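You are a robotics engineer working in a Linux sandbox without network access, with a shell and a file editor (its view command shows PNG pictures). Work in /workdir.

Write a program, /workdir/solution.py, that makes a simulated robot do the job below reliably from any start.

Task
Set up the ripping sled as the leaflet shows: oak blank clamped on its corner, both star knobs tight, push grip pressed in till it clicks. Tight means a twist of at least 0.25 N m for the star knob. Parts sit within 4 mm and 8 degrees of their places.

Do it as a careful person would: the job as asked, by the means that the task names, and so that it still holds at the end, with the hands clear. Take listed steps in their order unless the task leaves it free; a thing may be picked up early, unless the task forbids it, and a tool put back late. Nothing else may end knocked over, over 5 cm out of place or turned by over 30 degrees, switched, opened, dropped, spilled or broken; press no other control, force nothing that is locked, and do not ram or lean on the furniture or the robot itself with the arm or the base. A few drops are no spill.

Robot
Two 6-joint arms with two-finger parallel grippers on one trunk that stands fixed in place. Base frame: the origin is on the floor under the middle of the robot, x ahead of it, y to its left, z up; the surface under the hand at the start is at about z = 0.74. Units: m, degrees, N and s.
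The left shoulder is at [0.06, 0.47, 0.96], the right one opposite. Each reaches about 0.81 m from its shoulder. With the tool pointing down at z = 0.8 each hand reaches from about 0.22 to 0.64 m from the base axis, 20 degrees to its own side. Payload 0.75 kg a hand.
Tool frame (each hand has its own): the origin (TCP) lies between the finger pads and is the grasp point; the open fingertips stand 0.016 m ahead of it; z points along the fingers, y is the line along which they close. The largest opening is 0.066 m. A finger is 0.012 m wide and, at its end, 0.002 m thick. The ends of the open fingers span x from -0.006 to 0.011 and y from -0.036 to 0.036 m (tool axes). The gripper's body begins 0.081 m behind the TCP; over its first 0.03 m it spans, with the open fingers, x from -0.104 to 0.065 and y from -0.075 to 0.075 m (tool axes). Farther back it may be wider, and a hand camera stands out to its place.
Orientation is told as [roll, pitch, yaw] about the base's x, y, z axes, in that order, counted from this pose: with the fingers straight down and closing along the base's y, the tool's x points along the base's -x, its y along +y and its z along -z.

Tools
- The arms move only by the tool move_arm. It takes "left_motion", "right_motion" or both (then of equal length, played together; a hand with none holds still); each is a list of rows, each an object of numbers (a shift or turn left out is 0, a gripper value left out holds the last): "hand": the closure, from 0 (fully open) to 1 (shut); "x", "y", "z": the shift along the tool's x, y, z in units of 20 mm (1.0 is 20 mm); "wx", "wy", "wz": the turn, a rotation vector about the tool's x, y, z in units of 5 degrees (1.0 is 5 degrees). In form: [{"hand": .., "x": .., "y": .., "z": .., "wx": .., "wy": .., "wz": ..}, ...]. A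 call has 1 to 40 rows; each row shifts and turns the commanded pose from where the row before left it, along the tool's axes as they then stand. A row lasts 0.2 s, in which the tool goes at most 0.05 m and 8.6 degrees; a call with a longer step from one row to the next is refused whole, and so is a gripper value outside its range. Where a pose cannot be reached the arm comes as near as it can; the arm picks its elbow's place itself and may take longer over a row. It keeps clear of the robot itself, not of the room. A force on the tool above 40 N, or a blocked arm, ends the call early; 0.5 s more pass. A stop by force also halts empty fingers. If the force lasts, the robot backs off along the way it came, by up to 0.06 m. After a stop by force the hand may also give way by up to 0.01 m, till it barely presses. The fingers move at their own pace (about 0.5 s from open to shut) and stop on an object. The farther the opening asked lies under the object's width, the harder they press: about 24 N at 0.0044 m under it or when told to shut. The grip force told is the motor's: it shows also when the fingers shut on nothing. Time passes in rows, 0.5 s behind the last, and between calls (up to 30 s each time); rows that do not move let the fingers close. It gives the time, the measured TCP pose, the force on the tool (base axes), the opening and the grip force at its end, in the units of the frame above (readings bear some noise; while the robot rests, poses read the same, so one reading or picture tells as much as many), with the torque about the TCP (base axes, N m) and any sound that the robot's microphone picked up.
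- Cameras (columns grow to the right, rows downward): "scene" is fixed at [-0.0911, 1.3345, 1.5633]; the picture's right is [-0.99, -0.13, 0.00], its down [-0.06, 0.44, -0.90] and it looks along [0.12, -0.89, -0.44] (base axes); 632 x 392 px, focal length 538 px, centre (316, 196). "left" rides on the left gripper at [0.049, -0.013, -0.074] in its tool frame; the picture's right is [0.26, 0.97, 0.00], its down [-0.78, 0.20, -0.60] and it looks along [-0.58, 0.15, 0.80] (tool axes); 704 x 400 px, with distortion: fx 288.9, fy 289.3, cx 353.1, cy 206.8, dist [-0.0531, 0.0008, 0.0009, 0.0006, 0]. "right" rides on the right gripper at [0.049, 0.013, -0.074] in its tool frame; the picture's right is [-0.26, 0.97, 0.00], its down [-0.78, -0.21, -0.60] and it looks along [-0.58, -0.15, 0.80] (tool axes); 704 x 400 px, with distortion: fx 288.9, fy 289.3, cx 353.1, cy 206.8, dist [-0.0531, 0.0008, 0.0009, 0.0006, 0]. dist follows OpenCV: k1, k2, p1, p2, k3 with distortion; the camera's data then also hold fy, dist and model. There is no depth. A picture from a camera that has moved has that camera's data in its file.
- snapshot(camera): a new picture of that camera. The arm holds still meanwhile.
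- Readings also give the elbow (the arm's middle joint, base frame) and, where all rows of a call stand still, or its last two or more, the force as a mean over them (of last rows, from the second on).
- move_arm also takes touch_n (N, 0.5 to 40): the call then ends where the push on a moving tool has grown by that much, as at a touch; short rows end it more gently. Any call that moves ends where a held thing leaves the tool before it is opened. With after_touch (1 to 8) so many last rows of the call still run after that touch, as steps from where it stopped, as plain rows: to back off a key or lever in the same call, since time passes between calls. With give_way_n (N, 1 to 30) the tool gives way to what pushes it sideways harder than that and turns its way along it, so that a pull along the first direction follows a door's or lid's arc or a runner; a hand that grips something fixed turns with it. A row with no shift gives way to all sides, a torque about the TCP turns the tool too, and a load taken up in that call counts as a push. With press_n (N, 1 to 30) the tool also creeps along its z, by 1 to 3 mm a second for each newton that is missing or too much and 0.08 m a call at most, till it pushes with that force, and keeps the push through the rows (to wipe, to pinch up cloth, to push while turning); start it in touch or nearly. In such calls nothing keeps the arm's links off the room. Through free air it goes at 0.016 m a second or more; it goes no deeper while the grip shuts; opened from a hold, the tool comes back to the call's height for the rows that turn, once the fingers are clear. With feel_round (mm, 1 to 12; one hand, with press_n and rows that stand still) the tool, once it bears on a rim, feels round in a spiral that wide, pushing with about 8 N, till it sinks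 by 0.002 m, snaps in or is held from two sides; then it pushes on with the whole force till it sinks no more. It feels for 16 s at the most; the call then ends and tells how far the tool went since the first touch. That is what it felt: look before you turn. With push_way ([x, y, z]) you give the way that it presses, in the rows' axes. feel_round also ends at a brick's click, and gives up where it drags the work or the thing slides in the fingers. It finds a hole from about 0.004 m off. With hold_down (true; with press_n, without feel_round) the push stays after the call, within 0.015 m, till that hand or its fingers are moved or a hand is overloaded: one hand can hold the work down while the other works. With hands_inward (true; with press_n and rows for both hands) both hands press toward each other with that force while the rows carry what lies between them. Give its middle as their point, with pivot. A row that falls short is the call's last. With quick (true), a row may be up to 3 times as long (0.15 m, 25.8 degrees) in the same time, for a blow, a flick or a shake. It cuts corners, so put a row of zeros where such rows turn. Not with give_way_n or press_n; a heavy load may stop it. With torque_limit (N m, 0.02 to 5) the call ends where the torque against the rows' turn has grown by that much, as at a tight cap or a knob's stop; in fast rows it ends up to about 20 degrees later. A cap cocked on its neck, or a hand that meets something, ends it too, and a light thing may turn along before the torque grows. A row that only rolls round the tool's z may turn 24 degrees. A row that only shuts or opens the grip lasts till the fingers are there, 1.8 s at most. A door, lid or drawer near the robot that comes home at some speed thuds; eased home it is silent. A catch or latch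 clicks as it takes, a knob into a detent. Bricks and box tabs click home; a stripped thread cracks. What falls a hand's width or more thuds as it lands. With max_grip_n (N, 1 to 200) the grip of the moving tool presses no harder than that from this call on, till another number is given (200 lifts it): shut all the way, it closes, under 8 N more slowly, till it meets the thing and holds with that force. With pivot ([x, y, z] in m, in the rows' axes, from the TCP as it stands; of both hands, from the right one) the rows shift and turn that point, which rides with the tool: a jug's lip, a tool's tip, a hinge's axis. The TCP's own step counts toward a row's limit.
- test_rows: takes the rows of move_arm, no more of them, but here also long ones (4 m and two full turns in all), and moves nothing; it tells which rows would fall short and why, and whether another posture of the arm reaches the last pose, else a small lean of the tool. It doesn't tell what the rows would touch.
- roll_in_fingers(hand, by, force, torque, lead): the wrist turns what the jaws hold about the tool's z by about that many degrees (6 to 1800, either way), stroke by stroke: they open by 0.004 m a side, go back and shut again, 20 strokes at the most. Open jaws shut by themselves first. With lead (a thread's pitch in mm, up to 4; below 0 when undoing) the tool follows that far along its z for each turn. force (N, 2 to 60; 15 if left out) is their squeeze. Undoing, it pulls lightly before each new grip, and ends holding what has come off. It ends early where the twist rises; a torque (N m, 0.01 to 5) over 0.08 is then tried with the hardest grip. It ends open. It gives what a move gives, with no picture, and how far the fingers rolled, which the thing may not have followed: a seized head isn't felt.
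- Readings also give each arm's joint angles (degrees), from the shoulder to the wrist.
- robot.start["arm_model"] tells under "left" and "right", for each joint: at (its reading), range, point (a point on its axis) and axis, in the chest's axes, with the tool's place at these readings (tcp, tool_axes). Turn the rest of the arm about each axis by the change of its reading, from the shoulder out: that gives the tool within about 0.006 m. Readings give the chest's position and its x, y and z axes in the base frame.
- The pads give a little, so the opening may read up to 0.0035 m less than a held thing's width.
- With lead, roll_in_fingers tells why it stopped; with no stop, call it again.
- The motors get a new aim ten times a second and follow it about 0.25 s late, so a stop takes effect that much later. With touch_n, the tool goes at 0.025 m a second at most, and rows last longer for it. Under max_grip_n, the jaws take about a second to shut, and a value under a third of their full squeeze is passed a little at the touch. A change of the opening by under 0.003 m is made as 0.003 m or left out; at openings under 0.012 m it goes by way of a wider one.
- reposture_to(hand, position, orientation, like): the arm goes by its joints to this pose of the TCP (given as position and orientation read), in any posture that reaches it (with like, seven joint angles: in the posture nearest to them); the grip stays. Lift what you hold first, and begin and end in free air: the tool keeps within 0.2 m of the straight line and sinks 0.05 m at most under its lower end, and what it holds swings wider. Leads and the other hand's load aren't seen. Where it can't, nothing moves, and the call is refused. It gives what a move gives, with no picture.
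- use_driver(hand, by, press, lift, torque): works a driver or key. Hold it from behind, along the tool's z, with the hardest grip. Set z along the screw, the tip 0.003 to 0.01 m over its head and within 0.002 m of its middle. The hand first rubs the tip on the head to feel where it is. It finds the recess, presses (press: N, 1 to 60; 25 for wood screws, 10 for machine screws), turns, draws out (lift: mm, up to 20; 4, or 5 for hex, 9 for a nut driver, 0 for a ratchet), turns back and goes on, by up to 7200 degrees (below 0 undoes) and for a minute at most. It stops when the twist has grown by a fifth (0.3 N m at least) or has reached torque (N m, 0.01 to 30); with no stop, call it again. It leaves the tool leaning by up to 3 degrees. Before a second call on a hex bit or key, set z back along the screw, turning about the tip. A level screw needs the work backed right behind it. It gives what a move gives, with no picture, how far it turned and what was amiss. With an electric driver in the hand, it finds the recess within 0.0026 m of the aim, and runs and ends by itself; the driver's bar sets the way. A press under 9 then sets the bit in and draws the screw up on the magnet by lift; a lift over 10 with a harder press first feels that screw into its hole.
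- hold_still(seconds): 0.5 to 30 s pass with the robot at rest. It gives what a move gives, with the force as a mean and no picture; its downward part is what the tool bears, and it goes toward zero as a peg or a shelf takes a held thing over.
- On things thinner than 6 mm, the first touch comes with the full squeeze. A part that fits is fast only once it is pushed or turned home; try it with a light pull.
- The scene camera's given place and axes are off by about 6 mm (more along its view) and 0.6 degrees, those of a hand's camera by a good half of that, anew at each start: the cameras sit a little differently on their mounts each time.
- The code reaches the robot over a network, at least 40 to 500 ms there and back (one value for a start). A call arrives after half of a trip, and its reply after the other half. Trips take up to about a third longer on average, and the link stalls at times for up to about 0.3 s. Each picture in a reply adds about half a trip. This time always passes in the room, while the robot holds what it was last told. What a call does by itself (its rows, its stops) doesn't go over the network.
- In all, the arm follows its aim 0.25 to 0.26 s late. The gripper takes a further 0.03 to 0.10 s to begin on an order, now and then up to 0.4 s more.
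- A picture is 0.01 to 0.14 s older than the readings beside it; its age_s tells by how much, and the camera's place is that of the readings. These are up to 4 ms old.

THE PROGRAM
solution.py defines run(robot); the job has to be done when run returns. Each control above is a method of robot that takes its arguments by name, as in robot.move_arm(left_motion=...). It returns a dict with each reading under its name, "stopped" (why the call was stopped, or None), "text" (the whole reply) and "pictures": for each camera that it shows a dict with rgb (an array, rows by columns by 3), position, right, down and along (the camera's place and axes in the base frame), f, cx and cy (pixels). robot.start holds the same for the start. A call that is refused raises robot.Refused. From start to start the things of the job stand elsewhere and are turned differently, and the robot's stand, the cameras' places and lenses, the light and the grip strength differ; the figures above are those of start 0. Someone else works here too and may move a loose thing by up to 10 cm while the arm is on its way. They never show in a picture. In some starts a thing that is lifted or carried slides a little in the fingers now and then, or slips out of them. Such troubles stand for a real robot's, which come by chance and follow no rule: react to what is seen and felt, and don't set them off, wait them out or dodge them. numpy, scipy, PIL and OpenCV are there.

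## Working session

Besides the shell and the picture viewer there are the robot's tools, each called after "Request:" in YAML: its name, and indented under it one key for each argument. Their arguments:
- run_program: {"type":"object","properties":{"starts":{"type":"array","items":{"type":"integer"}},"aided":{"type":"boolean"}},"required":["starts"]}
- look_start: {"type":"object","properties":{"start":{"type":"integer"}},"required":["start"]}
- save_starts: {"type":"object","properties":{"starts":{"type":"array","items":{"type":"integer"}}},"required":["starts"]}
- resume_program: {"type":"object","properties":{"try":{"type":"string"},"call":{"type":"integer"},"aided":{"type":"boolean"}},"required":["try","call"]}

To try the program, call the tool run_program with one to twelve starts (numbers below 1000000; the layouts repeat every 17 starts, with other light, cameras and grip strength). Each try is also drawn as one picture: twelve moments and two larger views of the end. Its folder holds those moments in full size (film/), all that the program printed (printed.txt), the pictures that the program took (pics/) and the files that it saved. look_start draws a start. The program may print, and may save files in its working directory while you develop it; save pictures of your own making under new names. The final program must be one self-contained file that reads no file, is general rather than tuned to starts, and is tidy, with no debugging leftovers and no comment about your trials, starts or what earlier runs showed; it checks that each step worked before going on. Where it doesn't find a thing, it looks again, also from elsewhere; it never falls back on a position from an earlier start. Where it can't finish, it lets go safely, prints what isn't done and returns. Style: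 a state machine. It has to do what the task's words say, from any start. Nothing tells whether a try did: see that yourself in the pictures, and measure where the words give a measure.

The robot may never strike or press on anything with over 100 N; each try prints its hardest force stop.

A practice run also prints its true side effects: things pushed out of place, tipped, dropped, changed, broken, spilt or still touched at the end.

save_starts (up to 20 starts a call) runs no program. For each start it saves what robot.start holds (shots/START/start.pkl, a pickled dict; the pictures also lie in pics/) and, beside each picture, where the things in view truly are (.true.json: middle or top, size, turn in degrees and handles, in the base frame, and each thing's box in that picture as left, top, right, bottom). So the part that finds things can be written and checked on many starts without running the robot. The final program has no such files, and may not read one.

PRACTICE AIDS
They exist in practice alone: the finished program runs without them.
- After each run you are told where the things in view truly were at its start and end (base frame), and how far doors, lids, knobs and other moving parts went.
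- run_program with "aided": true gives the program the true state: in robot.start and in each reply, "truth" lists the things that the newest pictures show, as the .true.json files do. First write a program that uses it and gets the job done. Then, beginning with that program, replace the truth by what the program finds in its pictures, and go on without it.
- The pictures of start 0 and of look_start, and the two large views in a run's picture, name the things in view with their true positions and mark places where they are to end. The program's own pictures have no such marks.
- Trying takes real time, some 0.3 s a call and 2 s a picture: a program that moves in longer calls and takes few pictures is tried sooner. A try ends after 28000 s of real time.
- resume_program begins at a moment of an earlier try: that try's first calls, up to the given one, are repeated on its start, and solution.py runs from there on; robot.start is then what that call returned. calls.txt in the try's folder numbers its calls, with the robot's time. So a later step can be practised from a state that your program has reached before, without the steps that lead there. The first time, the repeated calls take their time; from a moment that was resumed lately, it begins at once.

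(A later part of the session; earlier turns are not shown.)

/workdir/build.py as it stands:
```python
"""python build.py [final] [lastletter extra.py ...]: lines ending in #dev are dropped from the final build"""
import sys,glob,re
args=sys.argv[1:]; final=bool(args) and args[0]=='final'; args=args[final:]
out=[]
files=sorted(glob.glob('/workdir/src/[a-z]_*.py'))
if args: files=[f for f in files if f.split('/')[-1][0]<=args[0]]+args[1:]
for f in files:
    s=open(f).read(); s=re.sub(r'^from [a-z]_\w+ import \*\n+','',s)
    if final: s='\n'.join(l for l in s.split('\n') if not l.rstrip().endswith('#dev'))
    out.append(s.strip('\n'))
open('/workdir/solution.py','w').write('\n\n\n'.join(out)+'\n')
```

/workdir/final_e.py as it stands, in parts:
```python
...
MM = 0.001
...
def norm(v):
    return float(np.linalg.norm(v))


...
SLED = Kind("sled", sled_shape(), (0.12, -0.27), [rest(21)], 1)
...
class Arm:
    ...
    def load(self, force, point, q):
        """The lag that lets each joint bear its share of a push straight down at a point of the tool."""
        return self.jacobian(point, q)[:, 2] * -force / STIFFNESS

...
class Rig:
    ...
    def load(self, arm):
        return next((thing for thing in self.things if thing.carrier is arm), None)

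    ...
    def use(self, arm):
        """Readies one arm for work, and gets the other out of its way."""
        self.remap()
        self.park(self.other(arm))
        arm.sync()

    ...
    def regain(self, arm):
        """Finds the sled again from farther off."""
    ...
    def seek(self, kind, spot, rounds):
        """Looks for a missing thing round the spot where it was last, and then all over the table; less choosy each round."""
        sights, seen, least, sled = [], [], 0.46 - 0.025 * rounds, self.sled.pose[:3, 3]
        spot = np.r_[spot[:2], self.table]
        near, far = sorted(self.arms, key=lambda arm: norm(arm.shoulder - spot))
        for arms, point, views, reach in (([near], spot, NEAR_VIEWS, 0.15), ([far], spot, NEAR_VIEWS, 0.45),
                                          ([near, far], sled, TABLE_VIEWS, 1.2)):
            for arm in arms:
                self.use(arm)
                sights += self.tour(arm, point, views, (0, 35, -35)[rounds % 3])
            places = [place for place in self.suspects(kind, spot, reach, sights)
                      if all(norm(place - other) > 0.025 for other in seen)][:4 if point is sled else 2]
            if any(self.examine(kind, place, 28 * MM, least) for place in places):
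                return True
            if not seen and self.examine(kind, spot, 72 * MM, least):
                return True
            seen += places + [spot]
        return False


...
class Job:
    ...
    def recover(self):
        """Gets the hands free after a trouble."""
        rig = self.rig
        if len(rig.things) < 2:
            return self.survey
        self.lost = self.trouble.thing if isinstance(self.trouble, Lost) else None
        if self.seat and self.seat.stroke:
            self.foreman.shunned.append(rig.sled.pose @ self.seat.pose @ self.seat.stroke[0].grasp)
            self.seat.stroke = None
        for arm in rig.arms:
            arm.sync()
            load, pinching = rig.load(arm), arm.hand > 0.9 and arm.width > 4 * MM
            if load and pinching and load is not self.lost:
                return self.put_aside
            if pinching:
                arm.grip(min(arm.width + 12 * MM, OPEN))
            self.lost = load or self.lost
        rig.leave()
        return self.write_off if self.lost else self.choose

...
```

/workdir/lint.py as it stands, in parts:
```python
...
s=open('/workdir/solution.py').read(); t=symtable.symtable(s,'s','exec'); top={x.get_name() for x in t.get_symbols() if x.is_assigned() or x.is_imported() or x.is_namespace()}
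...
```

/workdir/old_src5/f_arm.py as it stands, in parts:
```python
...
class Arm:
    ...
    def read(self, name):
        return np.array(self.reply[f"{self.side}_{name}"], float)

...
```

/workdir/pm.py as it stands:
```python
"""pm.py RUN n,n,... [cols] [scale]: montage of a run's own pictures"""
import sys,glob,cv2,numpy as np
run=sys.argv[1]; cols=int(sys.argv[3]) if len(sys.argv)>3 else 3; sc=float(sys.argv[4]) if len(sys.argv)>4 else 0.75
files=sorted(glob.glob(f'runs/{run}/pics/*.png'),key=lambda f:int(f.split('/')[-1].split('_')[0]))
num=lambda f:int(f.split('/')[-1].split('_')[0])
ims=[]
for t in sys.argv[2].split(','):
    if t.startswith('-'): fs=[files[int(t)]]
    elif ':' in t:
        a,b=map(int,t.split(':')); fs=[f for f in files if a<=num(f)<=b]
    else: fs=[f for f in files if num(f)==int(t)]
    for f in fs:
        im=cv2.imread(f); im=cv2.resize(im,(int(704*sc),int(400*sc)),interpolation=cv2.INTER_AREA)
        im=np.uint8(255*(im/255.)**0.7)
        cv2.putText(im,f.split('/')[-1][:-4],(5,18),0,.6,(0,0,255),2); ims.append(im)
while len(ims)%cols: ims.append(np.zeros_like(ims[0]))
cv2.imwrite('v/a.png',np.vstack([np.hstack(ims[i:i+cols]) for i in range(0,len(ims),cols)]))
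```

View /workdir/v/a.png

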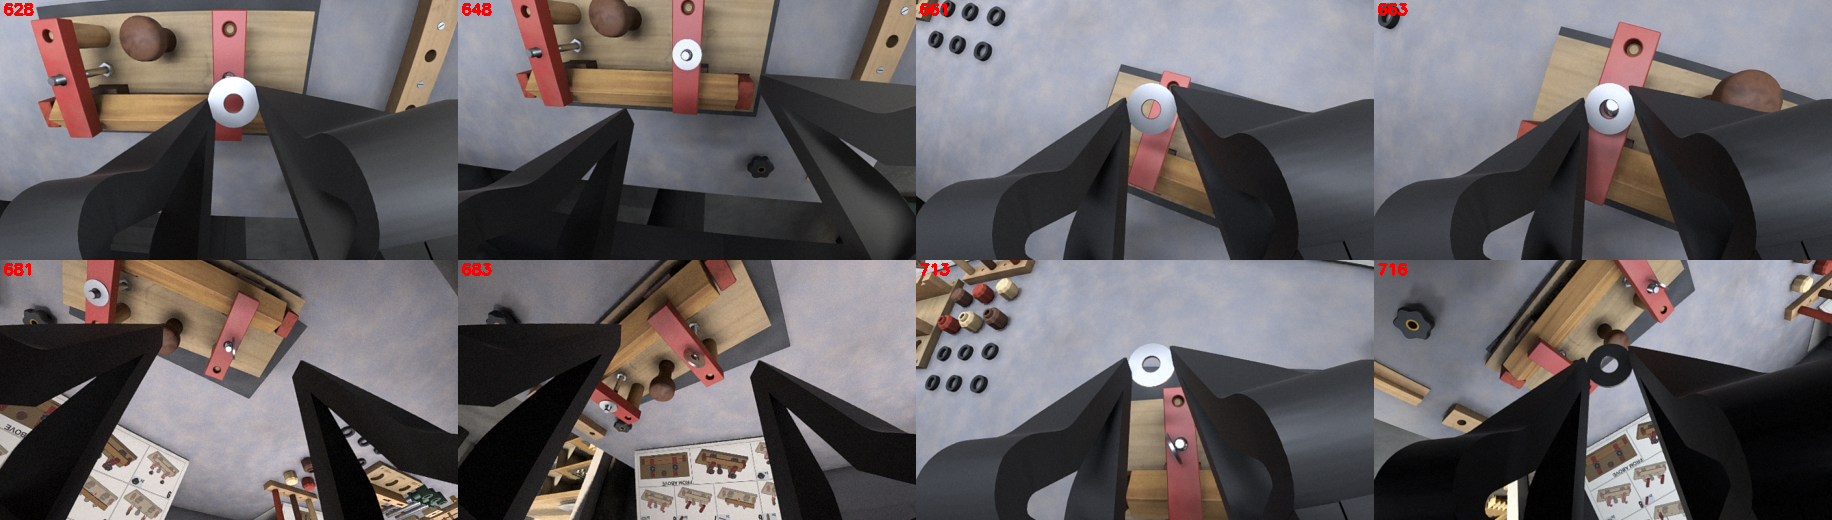

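```bash
cd /workdir; sed -n 74,120p src/k_hands.py; grep -n "def drop" -A22 src/f_arm.py; sed -n 229,256p src/f_arm.py; sed -n 636,664p runs/060_start220/calls.txt | tr '\n' ';'
```

```text
    def in_fingers(self, thing, hold):
        """A thing's pose once the fingers have squared it up between them."""
        pad = hold.arm.pose() @ shift(*PAD)
        off = gap(pad, thing.pose @ hold.grasp @ shift(*PAD)) * [1, 0, 1, 0, 1, 0]
        return pad @ nudge(off) @ inv(hold.shut @ shift(*PAD))

    def check_grip(self, thing, hold):
        if hold.arm.width < max(hold.width - 12 * MM, 4 * MM):
            raise Lost(thing)

    def release(self, hold):
        hold.arm.sync()
        hold.arm.grip(self.opening(hold, hold.arm.pose(), 12 * MM))

    def withdraw(self, hold):
        """Opens the fingers and takes them off the part."""
        self.release(hold)
        tool = hold.arm.pose()
        hold.arm.glide(shift(*hold.way_out(tool) * 0.035) @ tool, 0.01)
        self.remap()

    def hover(self, thing, hold, pose):
        """Brings a held part high over a pose, and looks how it sits in the fingers."""
        arm = hold.arm
        q, spare = arm.joints(np.array([shift(z=z) @ pose @ inv(thing.local) for z in mm(55, 40, 20)]))
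        self.travel(arm, q[np.argmax(np.r_[spare[:-1] > 6 * MM, True])])
        self.check_grip(thing, hold)
        sight = self.look(arm)
        self.behold(thing, sight)
        return sight

    def lower(self, thing, goal, floor):
        """Lowers a held part, steering it gently, till it is so high over its goal or bears on something; gives its height."""
        arm, aim = thing.carrier, apply(goal, thing.kind.middle)
        while thing.middle[2] > aim[2] + floor:
            before, askew = thing.middle, rotvec(goal[:3, :3] @ thing.pose[:3, :3].T)
            aside = unit((aim - before)[:2]) * np.clip(norm((aim - before)[:2]) - 0.7 * MM, 0, 1.2 * MM)
            turn = frame(rot(unit(askew) * np.clip(norm(askew) - 0.7 * DEG, 0, DEG)))
            down = min(4 * MM, before[2] - aim[2] - floor + 2 * MM)
            arm.follow([shift(*before + [*aside, -down]) @ turn @ shift(*-before) @ arm.pose()], 0.003)
            if thing.middle[2] > before[2] - MM:
                arm.bear(4, thing.local[:3, 3])
            say("      lower", (thing.middle - aim) / MM, gap(goal, thing.pose)[3:] / DEG, arm.slack() / DEG)  #dev
            if thing.middle[2] > before[2] - MM:
                break
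        return thing.middle[2] - aim[2]

252:    def drop(self, metres):
253-        """Lowers the hand by the shoulder alone."""
254-        self.step(np.eye(6)[1] * metres / -self.jacobian(PAD, self.q)[1, 2])
255-
256-    def is_held(self, point):
257-        """Whether something keeps a point of the tool from swinging aside."""
258-        middle, places = self.q - self.sag(self.q), []
259-        for swing in np.radians([1.4, -1.4, 0]):
260-            self.play(self.route([middle + np.eye(6)[0] * swing], 0.008))
261-            places.append(apply(self.pose(), point))
262-        say("   tug", (places[0] - places[2]) / MM, (places[1] - places[2]) / MM)  #dev
263-        return norm(places[0] - places[1]) < 2.5 * MM
264-
265-    def jacobian(self, point, q):
266-        """For each joint, how a point of the tool shifts as it moves."""
267-        moved = self.pose(q + 1e-5 * np.eye(7, 6)) @ np.r_[point, 1]
268-        return (moved[:6, :3] - moved[6, :3]) / 1e-5
269-
270-    def bear(self, force, point):
271-        """Leans straight down with a point of the tool."""
272-        friction = 0.8 * FRICTION * np.tanh(self.jacobian(point, self.q)[:, 2] / -0.05)
273-        aim = self.q - self.sag(self.q) + self.load(force, point, self.q) + friction
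274-        self.play(self.route([aim], 0.008) + [aim])
    def settle(self, goal, point, across, height, tries=7, short=0.0):
        """Edges a point of the tool toward where it is at the goal, to within so much.

        With short, it stays so far above the goal, on the line along which the shoulder alone would lower it.
        """
        down = self.jacobian(point, self.q)[1] if short else UP

        def miss(q):
            pose = self.pose(q)
            left = apply(goal, point) - apply(pose, point)
            return np.r_[left[:2] - down[:2] / down[2] * left[2], left[2] + short, rotvec(goal[:3, :3] @ pose[:3, :3].T)]

        weights = 1 / np.r_[mm(0.3, 0.3, 0.3 * height / across), np.radians([0.8, 0.8, 0.5])]
        for _ in range(tries):
            left = miss(self.q)
            if norm(left[:2]) < across and abs(left[2]) < height and norm(left[3:]) < 1.5 * DEG:
                break
            rate = np.array([left - miss(self.q + 1e-4 * joint) for joint in np.eye(6)]).T / 1e-4
            freedom = np.radians([0.25, 0.1 if abs(left[2]) < 5 * MM else 1, 0.4, 1.5, 1.5, 2])
            self.step(np.linalg.lstsq(np.vstack([rate * weights[:, None], np.diag(1 / freedom)]),
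                                      np.r_[left * weights, np.zeros(6)], rcond=None)[0].clip(-2 * DEG, 2 * DEG))
        say("   settled", miss(self.q) / U6, _)  #dev

    def drop(self, metres):
        """Lowers the hand by the shoulder alone."""
        self.step(np.eye(6)[1] * metres / -self.jacobian(PAD, self.q)[1, 2])

    def is_held(self, point):
636 1257.0 s snapshot;637 1260.5 s move_arm;638 1261.0 s snapshot;639 1274.6 s reposture_to;640 1281.6 s move_arm;641 1282.0 s snapshot;642 1285.8 s move_arm;643 1287.3 s move_arm;644 1287.8 s snapshot;645 1290.2 s move_arm;646 1291.5 s move_arm;647 1293.1 s move_arm;648 1294.5 s move_arm;649 1295.8 s move_arm;650 1297.1 s move_arm;651 1298.5 s move_arm;652 1299.8 s move_arm;653 1301.6 s move_arm;654 1304.6 s move_arm;655 1313.7 s move_arm;656 1315.6 s move_arm;657 1316.0 s snapshot;658 1324.2 s move_arm;659 1324.6 s snapshot;660 1332.6 s move_arm;661 1333.1 s snapshot;662 1335.1 s move_arm;663 1335.5 s snapshot;664 1338.7 s move_arm;
```

```bash
cd /workdir && cp -r src old_src23 && ./py - <<'E'
import re
p='src/j_rig.py'; s=open(p).read()
old="""        near, far = sorted(self.arms, key=lambda arm: norm(arm.shoulder - spot))
        for arms, point, views, reach in"""
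new="""        near, far = sorted(self.arms, key=lambda arm: norm(arm.shoulder - spot))
        # If the sled was shifted as the thing went missing, the parts seated on it would pass for new ones.
        if norm((spot - sled)[:2]) < SLED.radius:
            self.use(near)
            self.regain(near)
        for arms, point, views, reach in"""
assert s.count(old)==1; open(p,'w').write(s.replace(old,new))
p='src/l_job.py'; s=open(p).read()
old="""            load, pinching = rig.load(arm), arm.hand > 0.9 and arm.width > 4 * MM
            if load and pinching and load is not self.lost:
                return self.put_aside
            if pinching:
"""
new="""            load, shut = rig.load(arm), arm.hand > 0.9
            if load and shut and arm.width > 4 * MM and load is not self.lost:
                return self.put_aside
            if shut:
"""
assert s.count(old)==1; open(p,'w').write(s.replace(old,new))
E
python build.py final && diff solution.py final_e.py; cp solution.py final_f.py; ./py lint.py | tail -5; ./py -c "import solution as s; print(s.SLED.radius)"; grep -n "\.hand\b" solution.py; for r in 057 059 060; do for d in runs/${r}_*; do echo $d $(stat -c %y $d/solution.py | cut -c12-19) $(stat -c %y $(ls -tr $d/pics/*.png | head -1) | cut -c12-19) $(stat -c %y $d/film.png | cut -c12-19) $(tail -1 $d/calls.txt); done; done; nproc
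```

```text
2330,2333d2329
<         # If the sled was shifted as the thing went missing, the parts seated on it would pass for new ones.
<         if norm((spot - sled)[:2]) < SLED.radius:
<             self.use(near)
<             self.regain(near)
2860,2861c2856,2857
<             load, shut = rig.load(arm), arm.hand > 0.9
<             if load and shut and arm.width > 4 * MM and load is not self.lost:
---
>             load, pinching = rig.load(arm), arm.hand > 0.9 and arm.width > 4 * MM
>             if load and pinching and load is not self.lost:
2863c2859
<             if shut:
---
>             if pinching:
unused []
unknown attrs ['BINS', 'CELL', 'FAR', 'LAYER', 'LIFT', 'MOST_REMOVALS', 'MOST_SEARCHES', 'MOST_STATES', 'MOST_STOPS', 'MOST_TROUBLES', 'SCATTER', 'X']
long lines []
0.16505529376545303
719:        self.aim, self.hand = self.q.copy(), 0.0
793:        self.hand = self.hand if hand is None else float(np.clip(hand, 0, 1))
798:            rows = [dict(zip(("x", "y", "z", "wx", "wy", "wz"), step.tolist()), hand=self.hand) for step in steps]
1967:            arm.hand = 1 - width / OPEN
2860:            load, shut = rig.load(arm), arm.hand > 0.9
2899:                if arm.hand > 0.9:
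runs/057_start207 21:22:58 00:00:00 00:00:00 1756 3026.2 s move_arm
runs/057_start208 21:23:10 00:00:00 00:00:00 1139 2102.8 s move_arm
runs/057_start209 21:23:09 00:00:00 00:00:00 1185 2173.5 s move_arm
runs/057_start210 21:22:58 00:00:00 00:00:00 1290 2178.4 s move_arm
runs/057_start211 21:22:57 00:00:00 00:00:00 2476 4307.9 s move_arm
runs/057_start212 21:22:58 00:00:00 00:00:00 1083 1740.5 s move_arm
runs/059_start213 22:58:42 00:00:00 00:00:00 1898 3548.2 s move_arm
runs/059_start214 22:58:30 00:00:00 00:00:00 1375 2373.6 s move_arm
runs/059_start215 22:58:28 00:00:00 00:00:00 1220 1958.8 s move_arm
runs/059_start216 22:58:40 00:00:00 00:00:00 993 1621.6 s move_arm
runs/059_start217 22:58:30 00:00:00 00:00:00 1242 2112.9 s move_arm
runs/059_start218 22:58:30 00:00:00 00:00:00 1180 1996.6 s move_arm
runs/060_start219 23:34:40 00:00:00 00:00:00 1071 1926.5 s move_arm
runs/060_start220 23:34:29 00:00:00 00:00:00 1430 2813.3 s move_arm
runs/060_start221 23:34:41 00:00:00 00:00:00 964 1605.3 s move_arm
runs/060_start222 23:34:30 00:00:00 00:00:00 1099 1877.4 s move_arm
runs/060_start223 23:34:29 00:00:00 00:00:00 898 1843.5 s move_arm
runs/060_start224 23:34:29 00:00:00 00:00:00 1401 2332.2 s move_arm
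2
```

Request:
run_program:
  starts: [225,226,227,228,229,230]

```text
start 225: the program ran to its end; ended at 2036 s after 1170 calls; force stops 0; side effects: none; picture: runs/061_start225/film.png
truly, at the start (base frame, m): vee block middle [0.32, 0.198, 0.755], turned -120.0 degrees; end stop middle [0.707, 0.245, 0.766], turned 21.0 degrees; heel post middle [0.637, -0.006, 0.777], turned 116.0 degrees; clamp bar middle [0.412, 0.313, 0.748], turned 14.0 degrees; washer middle [0.319, -0.261, 0.753], turned -84.0 degrees; vee block middle [0.511, 0.252, 0.755], turned 51.0 degrees; end stop middle [0.327, 0.335, 0.766], turned 13.0 degrees; heel post middle [0.516, -0.174, 0.777], turned 18.0 degrees; clamp bar middle [0.629, 0.363, 0.748], turned -97.0 degrees; washer middle [0.377, -0.258, 0.753], turned -88.0 degrees; short oak blank middle [0.31, 0.004, 0.755], turned 82.0 degrees; star knob middle [0.605, -0.172, 0.751], turned -137.0 degrees; star knob middle [0.625, 0.077, 0.751], turned -82.0 degrees; push grip middle [0.389, -0.188, 0.755], turned -110.0 degrees; ripping sled middle [0.492, 0.025, 0.79], turned -90.0 degrees; rubber ring middle [0.538, 0.432, 0.744], turned -90.0 degrees
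truly, at the end (base frame, m): vee block middle [0.449, -0.049, 0.768], turned 88.0 degrees; end stop middle [0.446, -0.107, 0.773], turned 87.0 degrees; heel post middle [0.531, 0.088, 0.785], turned 161.0 degrees; clamp bar middle [0.487, -0.051, 0.818], turned -91.0 degrees; vee block middle [0.455, 0.091, 0.768], turned -92.0 degrees; end stop middle [0.458, 0.15, 0.773], turned 88.0 degrees; heel post middle [0.525, -0.052, 0.785], turned -119.0 degrees; clamp bar middle [0.493, 0.089, 0.818], turned -92.0 degrees; washer middle [0.497, 0.089, 0.827], turned 95.0 degrees; short oak blank middle [0.452, 0.022, 0.79], turned -92.0 degrees; star knob middle [0.491, -0.051, 0.84], turned 166.0 degrees; star knob middle [0.497, 0.089, 0.84], turned -123.0 degrees; push grip middle [0.522, 0.018, 0.787], turned -177.0 degrees; rubber ring middle [0.538, 0.432, 0.744], turned -90.0 degrees; rubber ring middle [0.538, 0.5, 0.744], turned -90.0 degrees; rubber ring middle [0.538, 0.568, 0.744], turned -90.0 degrees
The sled is set up.

start 226: the program ran to its end; ended at 2101 s after 1158 calls; force stops 0; side effects: none; picture: runs/061_start226/film.png
truly, at the start (base frame, m): vee block middle [0.42, 0.288, 0.755], turned -92.0 degrees; end stop middle [0.63, 0.143, 0.766], turned 128.0 degrees; heel post middle [0.643, -0.132, 0.777], turned -36.0 degrees; clamp bar middle [0.535, 0.123, 0.748], turned 67.0 degrees; washer middle [0.322, -0.36, 0.753], turned -90.0 degrees; vee block middle [0.319, 0.221, 0.755], turned -49.0 degrees; end stop middle [0.414, 0.217, 0.766], turned -13.0 degrees; heel post middle [0.394, -0.277, 0.777], turned 38.0 degrees; clamp bar middle [0.632, 0.224, 0.748], turned -93.0 degrees; washer middle [0.37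, -0.358, 0.753], turned -94.0 degrees; short oak blank middle [0.318, -0.071, 0.755], turned -96.0 degrees; star knob middle [0.322, -0.29, 0.751], turned 118.0 degrees; star knob middle [0.573, -0.28, 0.751], turned 8.0 degrees; push grip middle [0.631, 0.004, 0.755], turned 16.0 degrees; rubber ring middle [0.538, 0.332, 0.744], turned -90.0 degrees; ripping sled middle [0.492, -0.075, 0.79], turned -90.0 degrees
truly, at the end (base frame, m): vee block middle [0.457, -0.148, 0.768], turned -91.0 degrees; end stop middle [0.456, -0.207, 0.773], turned 89.0 degrees; clamp bar middle [0.494, -0.149, 0.818], turned -91.0 degrees; washer middle [0.5, -0.009, 0.827], turned 113.0 degrees; vee block middle [0.458, -0.008, 0.768], turned 89.0 degrees; heel post middle [0.532, -0.149, 0.785], turned 96.0 degrees; clamp bar middle [0.496, -0.009, 0.818], turned -89.0 degrees; washer middle [0.499, -0.149, 0.827], turned -112.0 degrees; short oak blank middle [0.457, -0.079, 0.79], turned -91.0 degrees; star knob middle [0.499, -0.149, 0.84], turned 23.0 degrees; star knob middle [0.5, -0.009, 0.84], turned 66.0 degrees; push grip middle [0.528, -0.079, 0.787], turned 140.0 degrees
The sled is set up.

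start 227: the program ran to its end; ended at 1707 s after 989 calls; force stops 0; side effects: none; picture: runs/061_start227/film.png
truly, at the start (base frame, m): vee block middle [0.378, 0.324, 0.755], turned -131.0 degrees; end stop middle [0.394, 0.247, 0.766], turned 39.0 degrees; heel post middle [0.351, -0.091, 0.777], turned 126.0 degrees; clamp bar middle [0.499, 0.379, 0.748], turned 43.0 degrees; washer middle [0.329, -0.159, 0.753], turned -88.0 degrees; vee block middle [0.399, 0.474, 0.755], turned 52.0 degrees; end stop middle [0.691, 0.221, 0.766], turned -140.0 degrees; heel post middle [0.625, -0.156, 0.777], turned 156.0 degrees; clamp bar middle [0.606, 0.103, 0.748], turned -14.0 degrees; washer middle [0.374, -0.16, 0.753], turned -90.0 degrees; short oak blank middle [0.334, 0.091, 0.755], turned 111.0 degrees; star knob middle [0.418, -0.077, 0.751], turned -86.0 degrees; star knob middle [0.619, -0.078, 0.751], turned 4.0 degrees; push grip middle [0.463, -0.205, 0.76], turned -44.0 degrees; ripping sled middle [0.492, 0.125, 0.79], turned -90.0 degrees; rubber ring middle [0.538, 0.532, 0.744], turned -90.0 degrees
truly, at the end (base frame, m): end stop middle [0.458, 0.255, 0.773], turned 89.0 degrees; heel post middle [0.533, 0.195, 0.785], turned -159.0 degrees; clamp bar middle [0.495, 0.195, 0.818], turned -90.0 degrees; vee block middle [0.458, 0.196, 0.768], turned -90.0 degrees; heel post middle [0.532, 0.055, 0.785], turned -100.0 degrees; clamp bar middle [0.494, 0.056, 0.818], turned -91.0 degrees; short oak blank middle [0.457, 0.124, 0.79], turned 90.0 degrees; star knob middle [0.499, 0.196, 0.84], turned -109.0 degrees; star knob middle [0.498, 0.056, 0.84], turned 7.0 degrees; push grip middle [0.527, 0.125,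 0.787], turned 170.0 degrees; rubber ring middle [0.538, 0.532, 0.744], turned -90.0 degrees; rubber ring middle [0.602, 0.532, 0.744], turned -90.0 degrees
The sled is set up.

start 228: the program ran to its end; ended at 650 s after 381 calls; force stops 0; side effects: none; picture: runs/061_start228/film.png
truly, at the start (base frame, m): vee block middle [0.563, 0.169, 0.755], turned 105.0 degrees; end stop middle [0.489, 0.151, 0.766], turned 89.0 degrees; heel post middle [0.68, -0.137, 0.777], turned 50.0 degrees; clamp bar middle [0.632, 0.201, 0.748], turned 11.0 degrees; washer middle [0.322, -0.31, 0.753], turned -90.0 degrees; vee block middle [0.365, 0.269, 0.755], turned 70.0 degrees; end stop middle [0.427, 0.177, 0.766], turned -26.0 degrees; heel post middle [0.623, -0.026, 0.777], turned 104.0 degrees; clamp bar middle [0.539, 0.277, 0.748], turned 128.0 degrees; washer middle [0.374, -0.308, 0.753], turned -93.0 degrees; short oak blank middle [0.332, 0.059, 0.755], turned -73.0 degrees; star knob middle [0.595, -0.245, 0.751], turned -164.0 degrees; star knob middle [0.357, -0.23, 0.751], turned -121.0 degrees; push grip middle [0.661, -0.333, 0.755], turned -36.0 degrees; ripping sled middle [0.492, -0.025, 0.79], turned -90.0 degrees
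truly, at the end (base frame, m): vee block middle [0.46, 0.045, 0.768], turned 90.0 degrees; end stop middle [0.489, 0.151, 0.766], turned 89.0 degrees; heel post middle [0.68, -0.137, 0.777], turned 50.0 degrees; clamp bar middle [0.632, 0.201, 0.748], turned 11.0 degrees; washer middle [0.322, -0.31, 0.753], turned -90.0 degrees; vee block middle [0.4, 0.224, 0.764], turned 179.0 degrees; end stop middle [0.427, 0.177, 0.766], turned -26.0 degrees; heel post middle [0.623, -0.026, 0.777], turned 104.0 degrees; clamp bar middle [0.539, 0.277, 0.748], turned 128.0 degrees; washer middle [0.374, -0.308, 0.753], turned -93.0 degrees; short oak blank middle [0.332, 0.059, 0.755], turned -73.0 degrees; star knob middle [0.595, -0.245, 0.751], turned -164.0 degrees; star knob middle [0.357, -0.23, 0.751], turned -121.0 degrees; push grip middle [0.661, -0.333, 0.755], turned -36.0 degrees; rubber ring middle [0.538, 0.45, 0.744], turned -90.0 degrees; rubber ring middle [0.538, 0.518, 0.744], turned -90.0 degrees
Not done: vee block, end stop, end stop, push grip, heel post, heel post, blank, clamp bar, clamp bar, washer, washer, star knob, star knob (no hand gets the vee block to its seat)

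start 229: the program ran to its end; ended at 2131 s after 1145 calls; force stops 0; side effects: none; picture: runs/061_start229/film.png
truly, at the start (base frame, m): vee block middle [0.434, 0.411, 0.755], turned 19.0 degrees; end stop middle [0.367, 0.327, 0.766], turned 134.0 degrees; heel post middle [0.601, -0.192, 0.777], turned 114.0 degrees; clamp bar middle [0.649, 0.124, 0.748], turned 146.0 degrees; washer middle [0.322, -0.26, 0.753], turned -90.0 degrees; vee block middle [0.311, 0.269, 0.755], turned 109.0 degrees; end stop middle [0.57, 0.364, 0.766], turned 124.0 degrees; heel post middle [0.658, -0.217, 0.777], turned 37.0 degrees; clamp bar middle [0.545, 0.269, 0.748], turned 176.0 degrees; washer middle [0.381, -0.261, 0.753], turned -94.0 degrees; short oak blank middle [0.327, 0.04, 0.755], turned -98.0 degrees; star knob middle [0.376, -0.179, 0.751], turned 146.0 degrees; star knob middle [0.327, -0.315, 0.751], turned -1.0 degrees; push grip middle [0.496, -0.305, 0.759], turned -80.0 degrees; ripping sled middle [0.492, 0.025, 0.79], turned -90.0 degrees
truly, at the end (base frame, m): vee block middle [0.456, -0.047, 0.768], turned -91.0 degrees; end stop middle [0.459, 0.152, 0.773], turned 89.0 degrees; heel post middle [0.532, -0.048, 0.785], turned 144.0 degrees; clamp bar middle [0.496, 0.092, 0.818], turned -89.0 degrees; vee block middle [0.458, 0.093, 0.768], turned 89.0 degrees; end stop middle [0.456, -0.107, 0.773], turned 89.0 degrees; heel post middle [0.534, 0.093, 0.785], turned -154.0 degrees; clamp bar middle [0.494, -0.048, 0.818], turned -89.0 degrees; washer middle [0.5, 0.092, 0.827], turned 144.0 degrees; short oak blank middle [0.457, 0.021, 0.79], turned 89.0 degrees; star knob middle [0.5, 0.093, 0.84],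 turned 80.0 degrees; star knob middle [0.498, -0.047, 0.84], turned -154.0 degrees; push grip middle [0.527, 0.022, 0.787], turned -175.0 degrees; rubber ring middle [0.538, 0.432, 0.744], turned -90.0 degrees; rubber ring middle [0.538, 0.5, 0.744], turned -90.0 degrees; rubber ring middle [0.538, 0.568, 0.744], turned -90.0 degrees
The sled is set up.

start 230: the program ran to its end; ended at 2300 s after 987 calls; force stops 0; side effects: none; picture: runs/061_start230/film.png
truly, at the start (base frame, m): vee block middle [0.354, 0.341, 0.755], turned -141.0 degrees; end stop middle [0.627, 0.013, 0.766], turned -126.0 degrees; heel post middle [0.637, -0.292, 0.777], turned 83.0 degrees; clamp bar middle [0.511, 0.136, 0.748], turned -98.0 degrees; washer middle [0.329, -0.359, 0.753], turned -94.0 degrees; vee block middle [0.34, 0.227, 0.755], turned -64.0 degrees; end stop middle [0.368, -0.013, 0.766], turned 136.0 degrees; heel post middle [0.583, -0.286, 0.777], turned -115.0 degrees; clamp bar middle [0.532, 0.218, 0.748], turned 98.0 degrees; washer middle [0.376, -0.357, 0.753], turned -92.0 degrees; short oak blank middle [0.336, -0.189, 0.755], turned 73.0 degrees; star knob middle [0.433, -0.283, 0.751], turned -151.0 degrees; star knob middle [0.633, -0.217, 0.751], turned 1.0 degrees; push grip middle [0.649, -0.125, 0.755], turned 70.0 degrees; ripping sled middle [0.492, -0.075, 0.79], turned -90.0 degrees; rubber ring middle [0.538, 0.332, 0.744], turned -90.0 degrees
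truly, at the end (base frame, m): vee block middle [0.46, -0.145, 0.768], turned 90.0 degrees; end stop middle [0.46, 0.054, 0.773], turned -89.0 degrees; heel post middle [0.536, -0.005, 0.785], turned -7.0 degrees; clamp bar middle [0.498, -0.145, 0.818], turned -90.0 degrees; washer middle [0.498, -0.139, 0.838], turned 180.0 degrees; vee block middle [0.459, -0.005, 0.768], turned 90.0 degrees; end stop middle [0.46, -0.204, 0.773], turned -90.0 degrees; heel post middle [0.536, -0.145, 0.785], turned -25.0 degrees; clamp bar middle [0.498, -0.005, 0.818], turned -90.0 degrees; washer middle [0.376, -0.357, 0.753], turned -92.0 degrees; short oak blank middle [0.46, -0.076, 0.79], turned 90.0 degrees; star knob middle [0.433, -0.283, 0.751], turned -151.0 degrees; star knob middle [0.633, -0.217, 0.751], turned 1.0 degrees; push grip middle [0.53, -0.075, 0.787], turned 178.0 degrees; rubber ring middle [0.538, 0.468, 0.744], turned -90.0 degrees; rubber ring middle [0.538, 0.4, 0.744], turned -90.0 degrees
Not done: washer, washer, star knob, star knob (the washer isn't to be found)
```

```bash
cd /workdir; timeout 60 ./py t106.py 061_start225 061_start226 061_start227 061_start229; cp v/a.png v/a1.png; timeout 60 ./py pm.py 061_start228 80:420 9 0.29; cp v/a.png v/a2.png; timeout 60 ./py pm.py 061_start230 640:800 7 0.37; cp v/a.png v/a3.png
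```

```text
061_start225 [680, 962]
061_start226 [587, 649, 872]
061_start227 [421, 476, 638, 801]
061_start229 [670, 912]
```

View /workdir/v/a1.png

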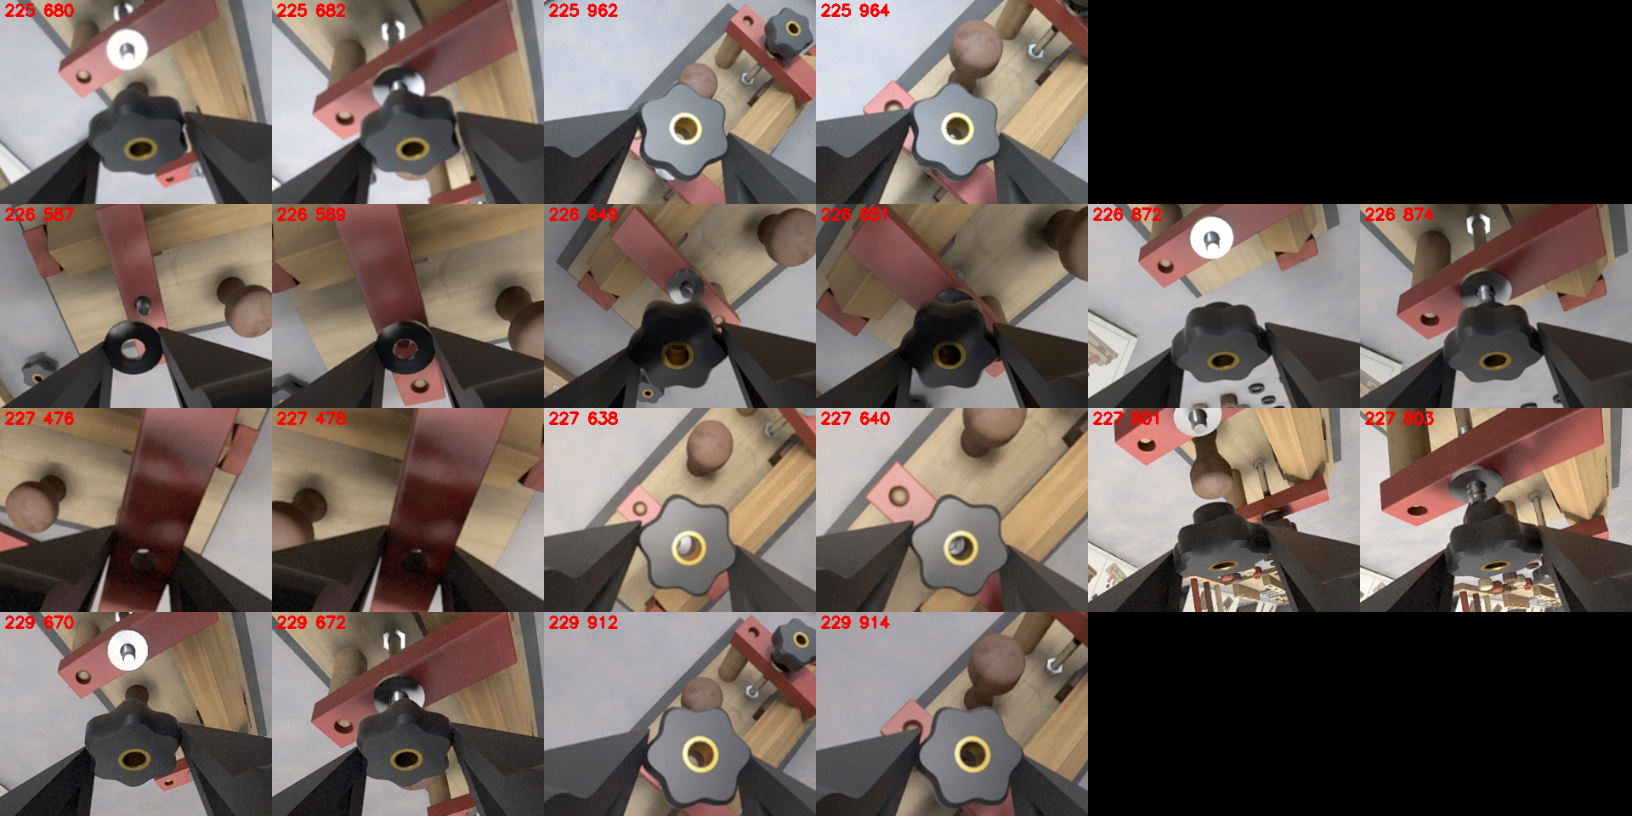

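View /workdir/v/a2.png

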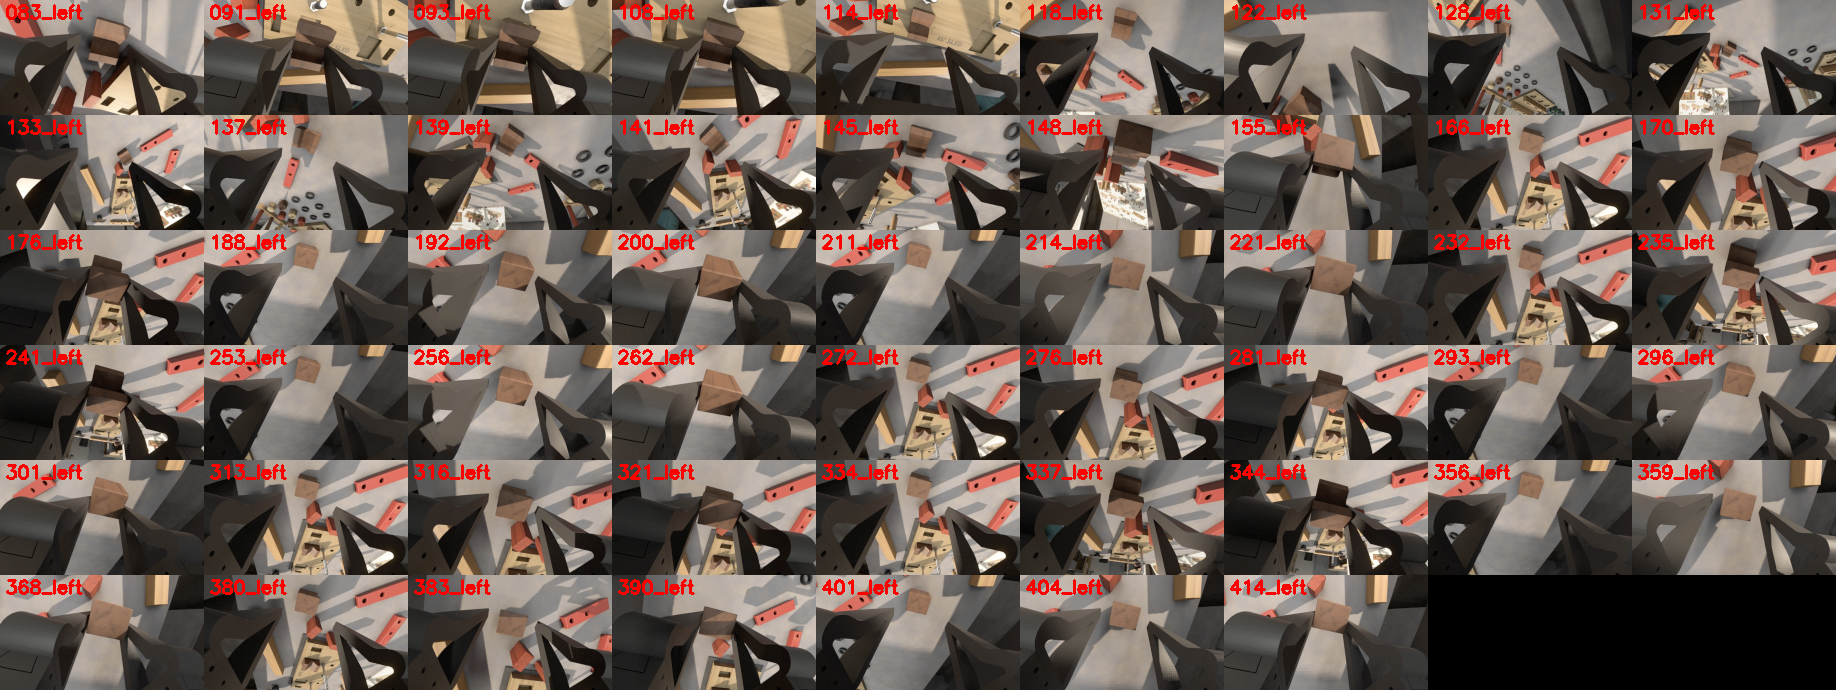

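View /workdir/v/a3.png

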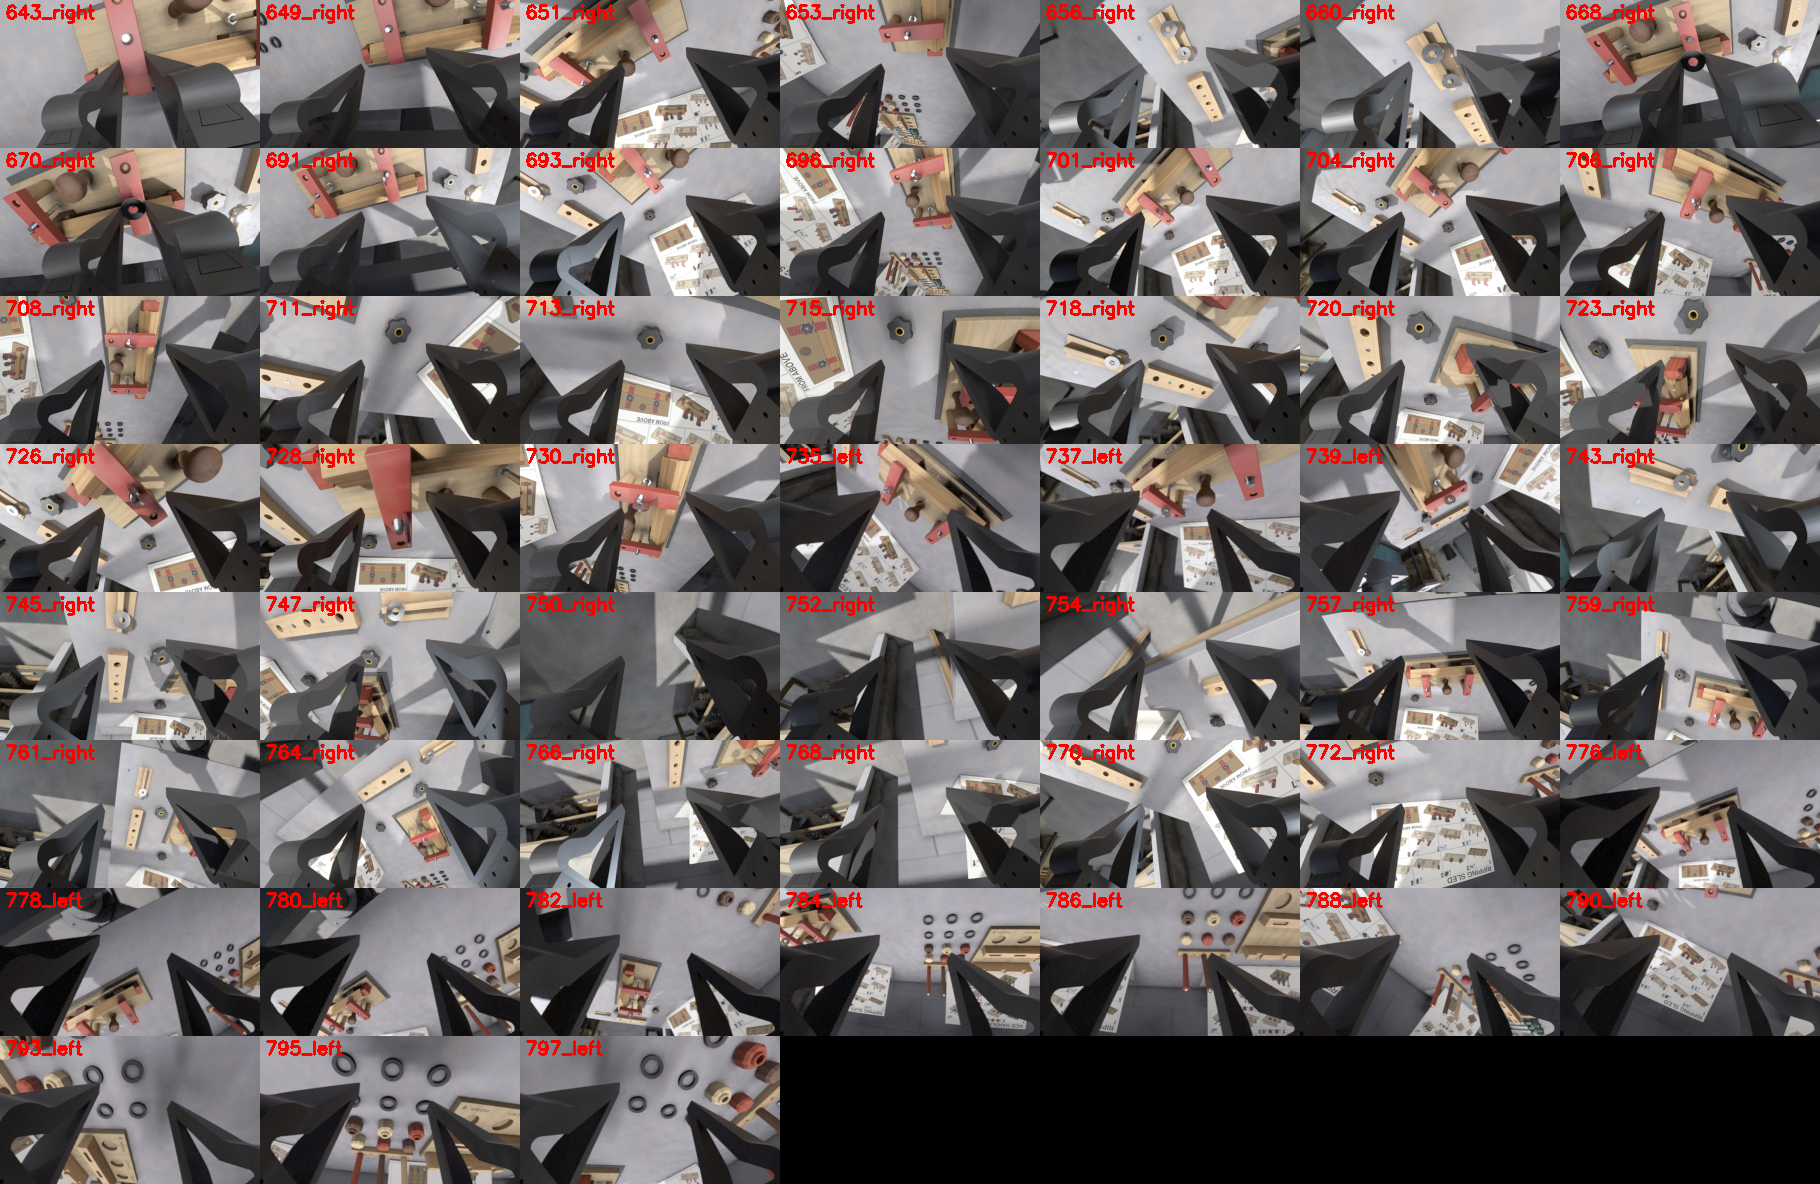

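```bash
cd /workdir && cmp solution.py runs/061_start225/solution.py && echo "same as tested"; grep -c "#dev" solution.py; grep -n "open(\|pickle\|truth" solution.py
```

```text
same as tested
0
706:    """One arm: where it reads, where it was told to be, and how far its readings are from the truth."""
```

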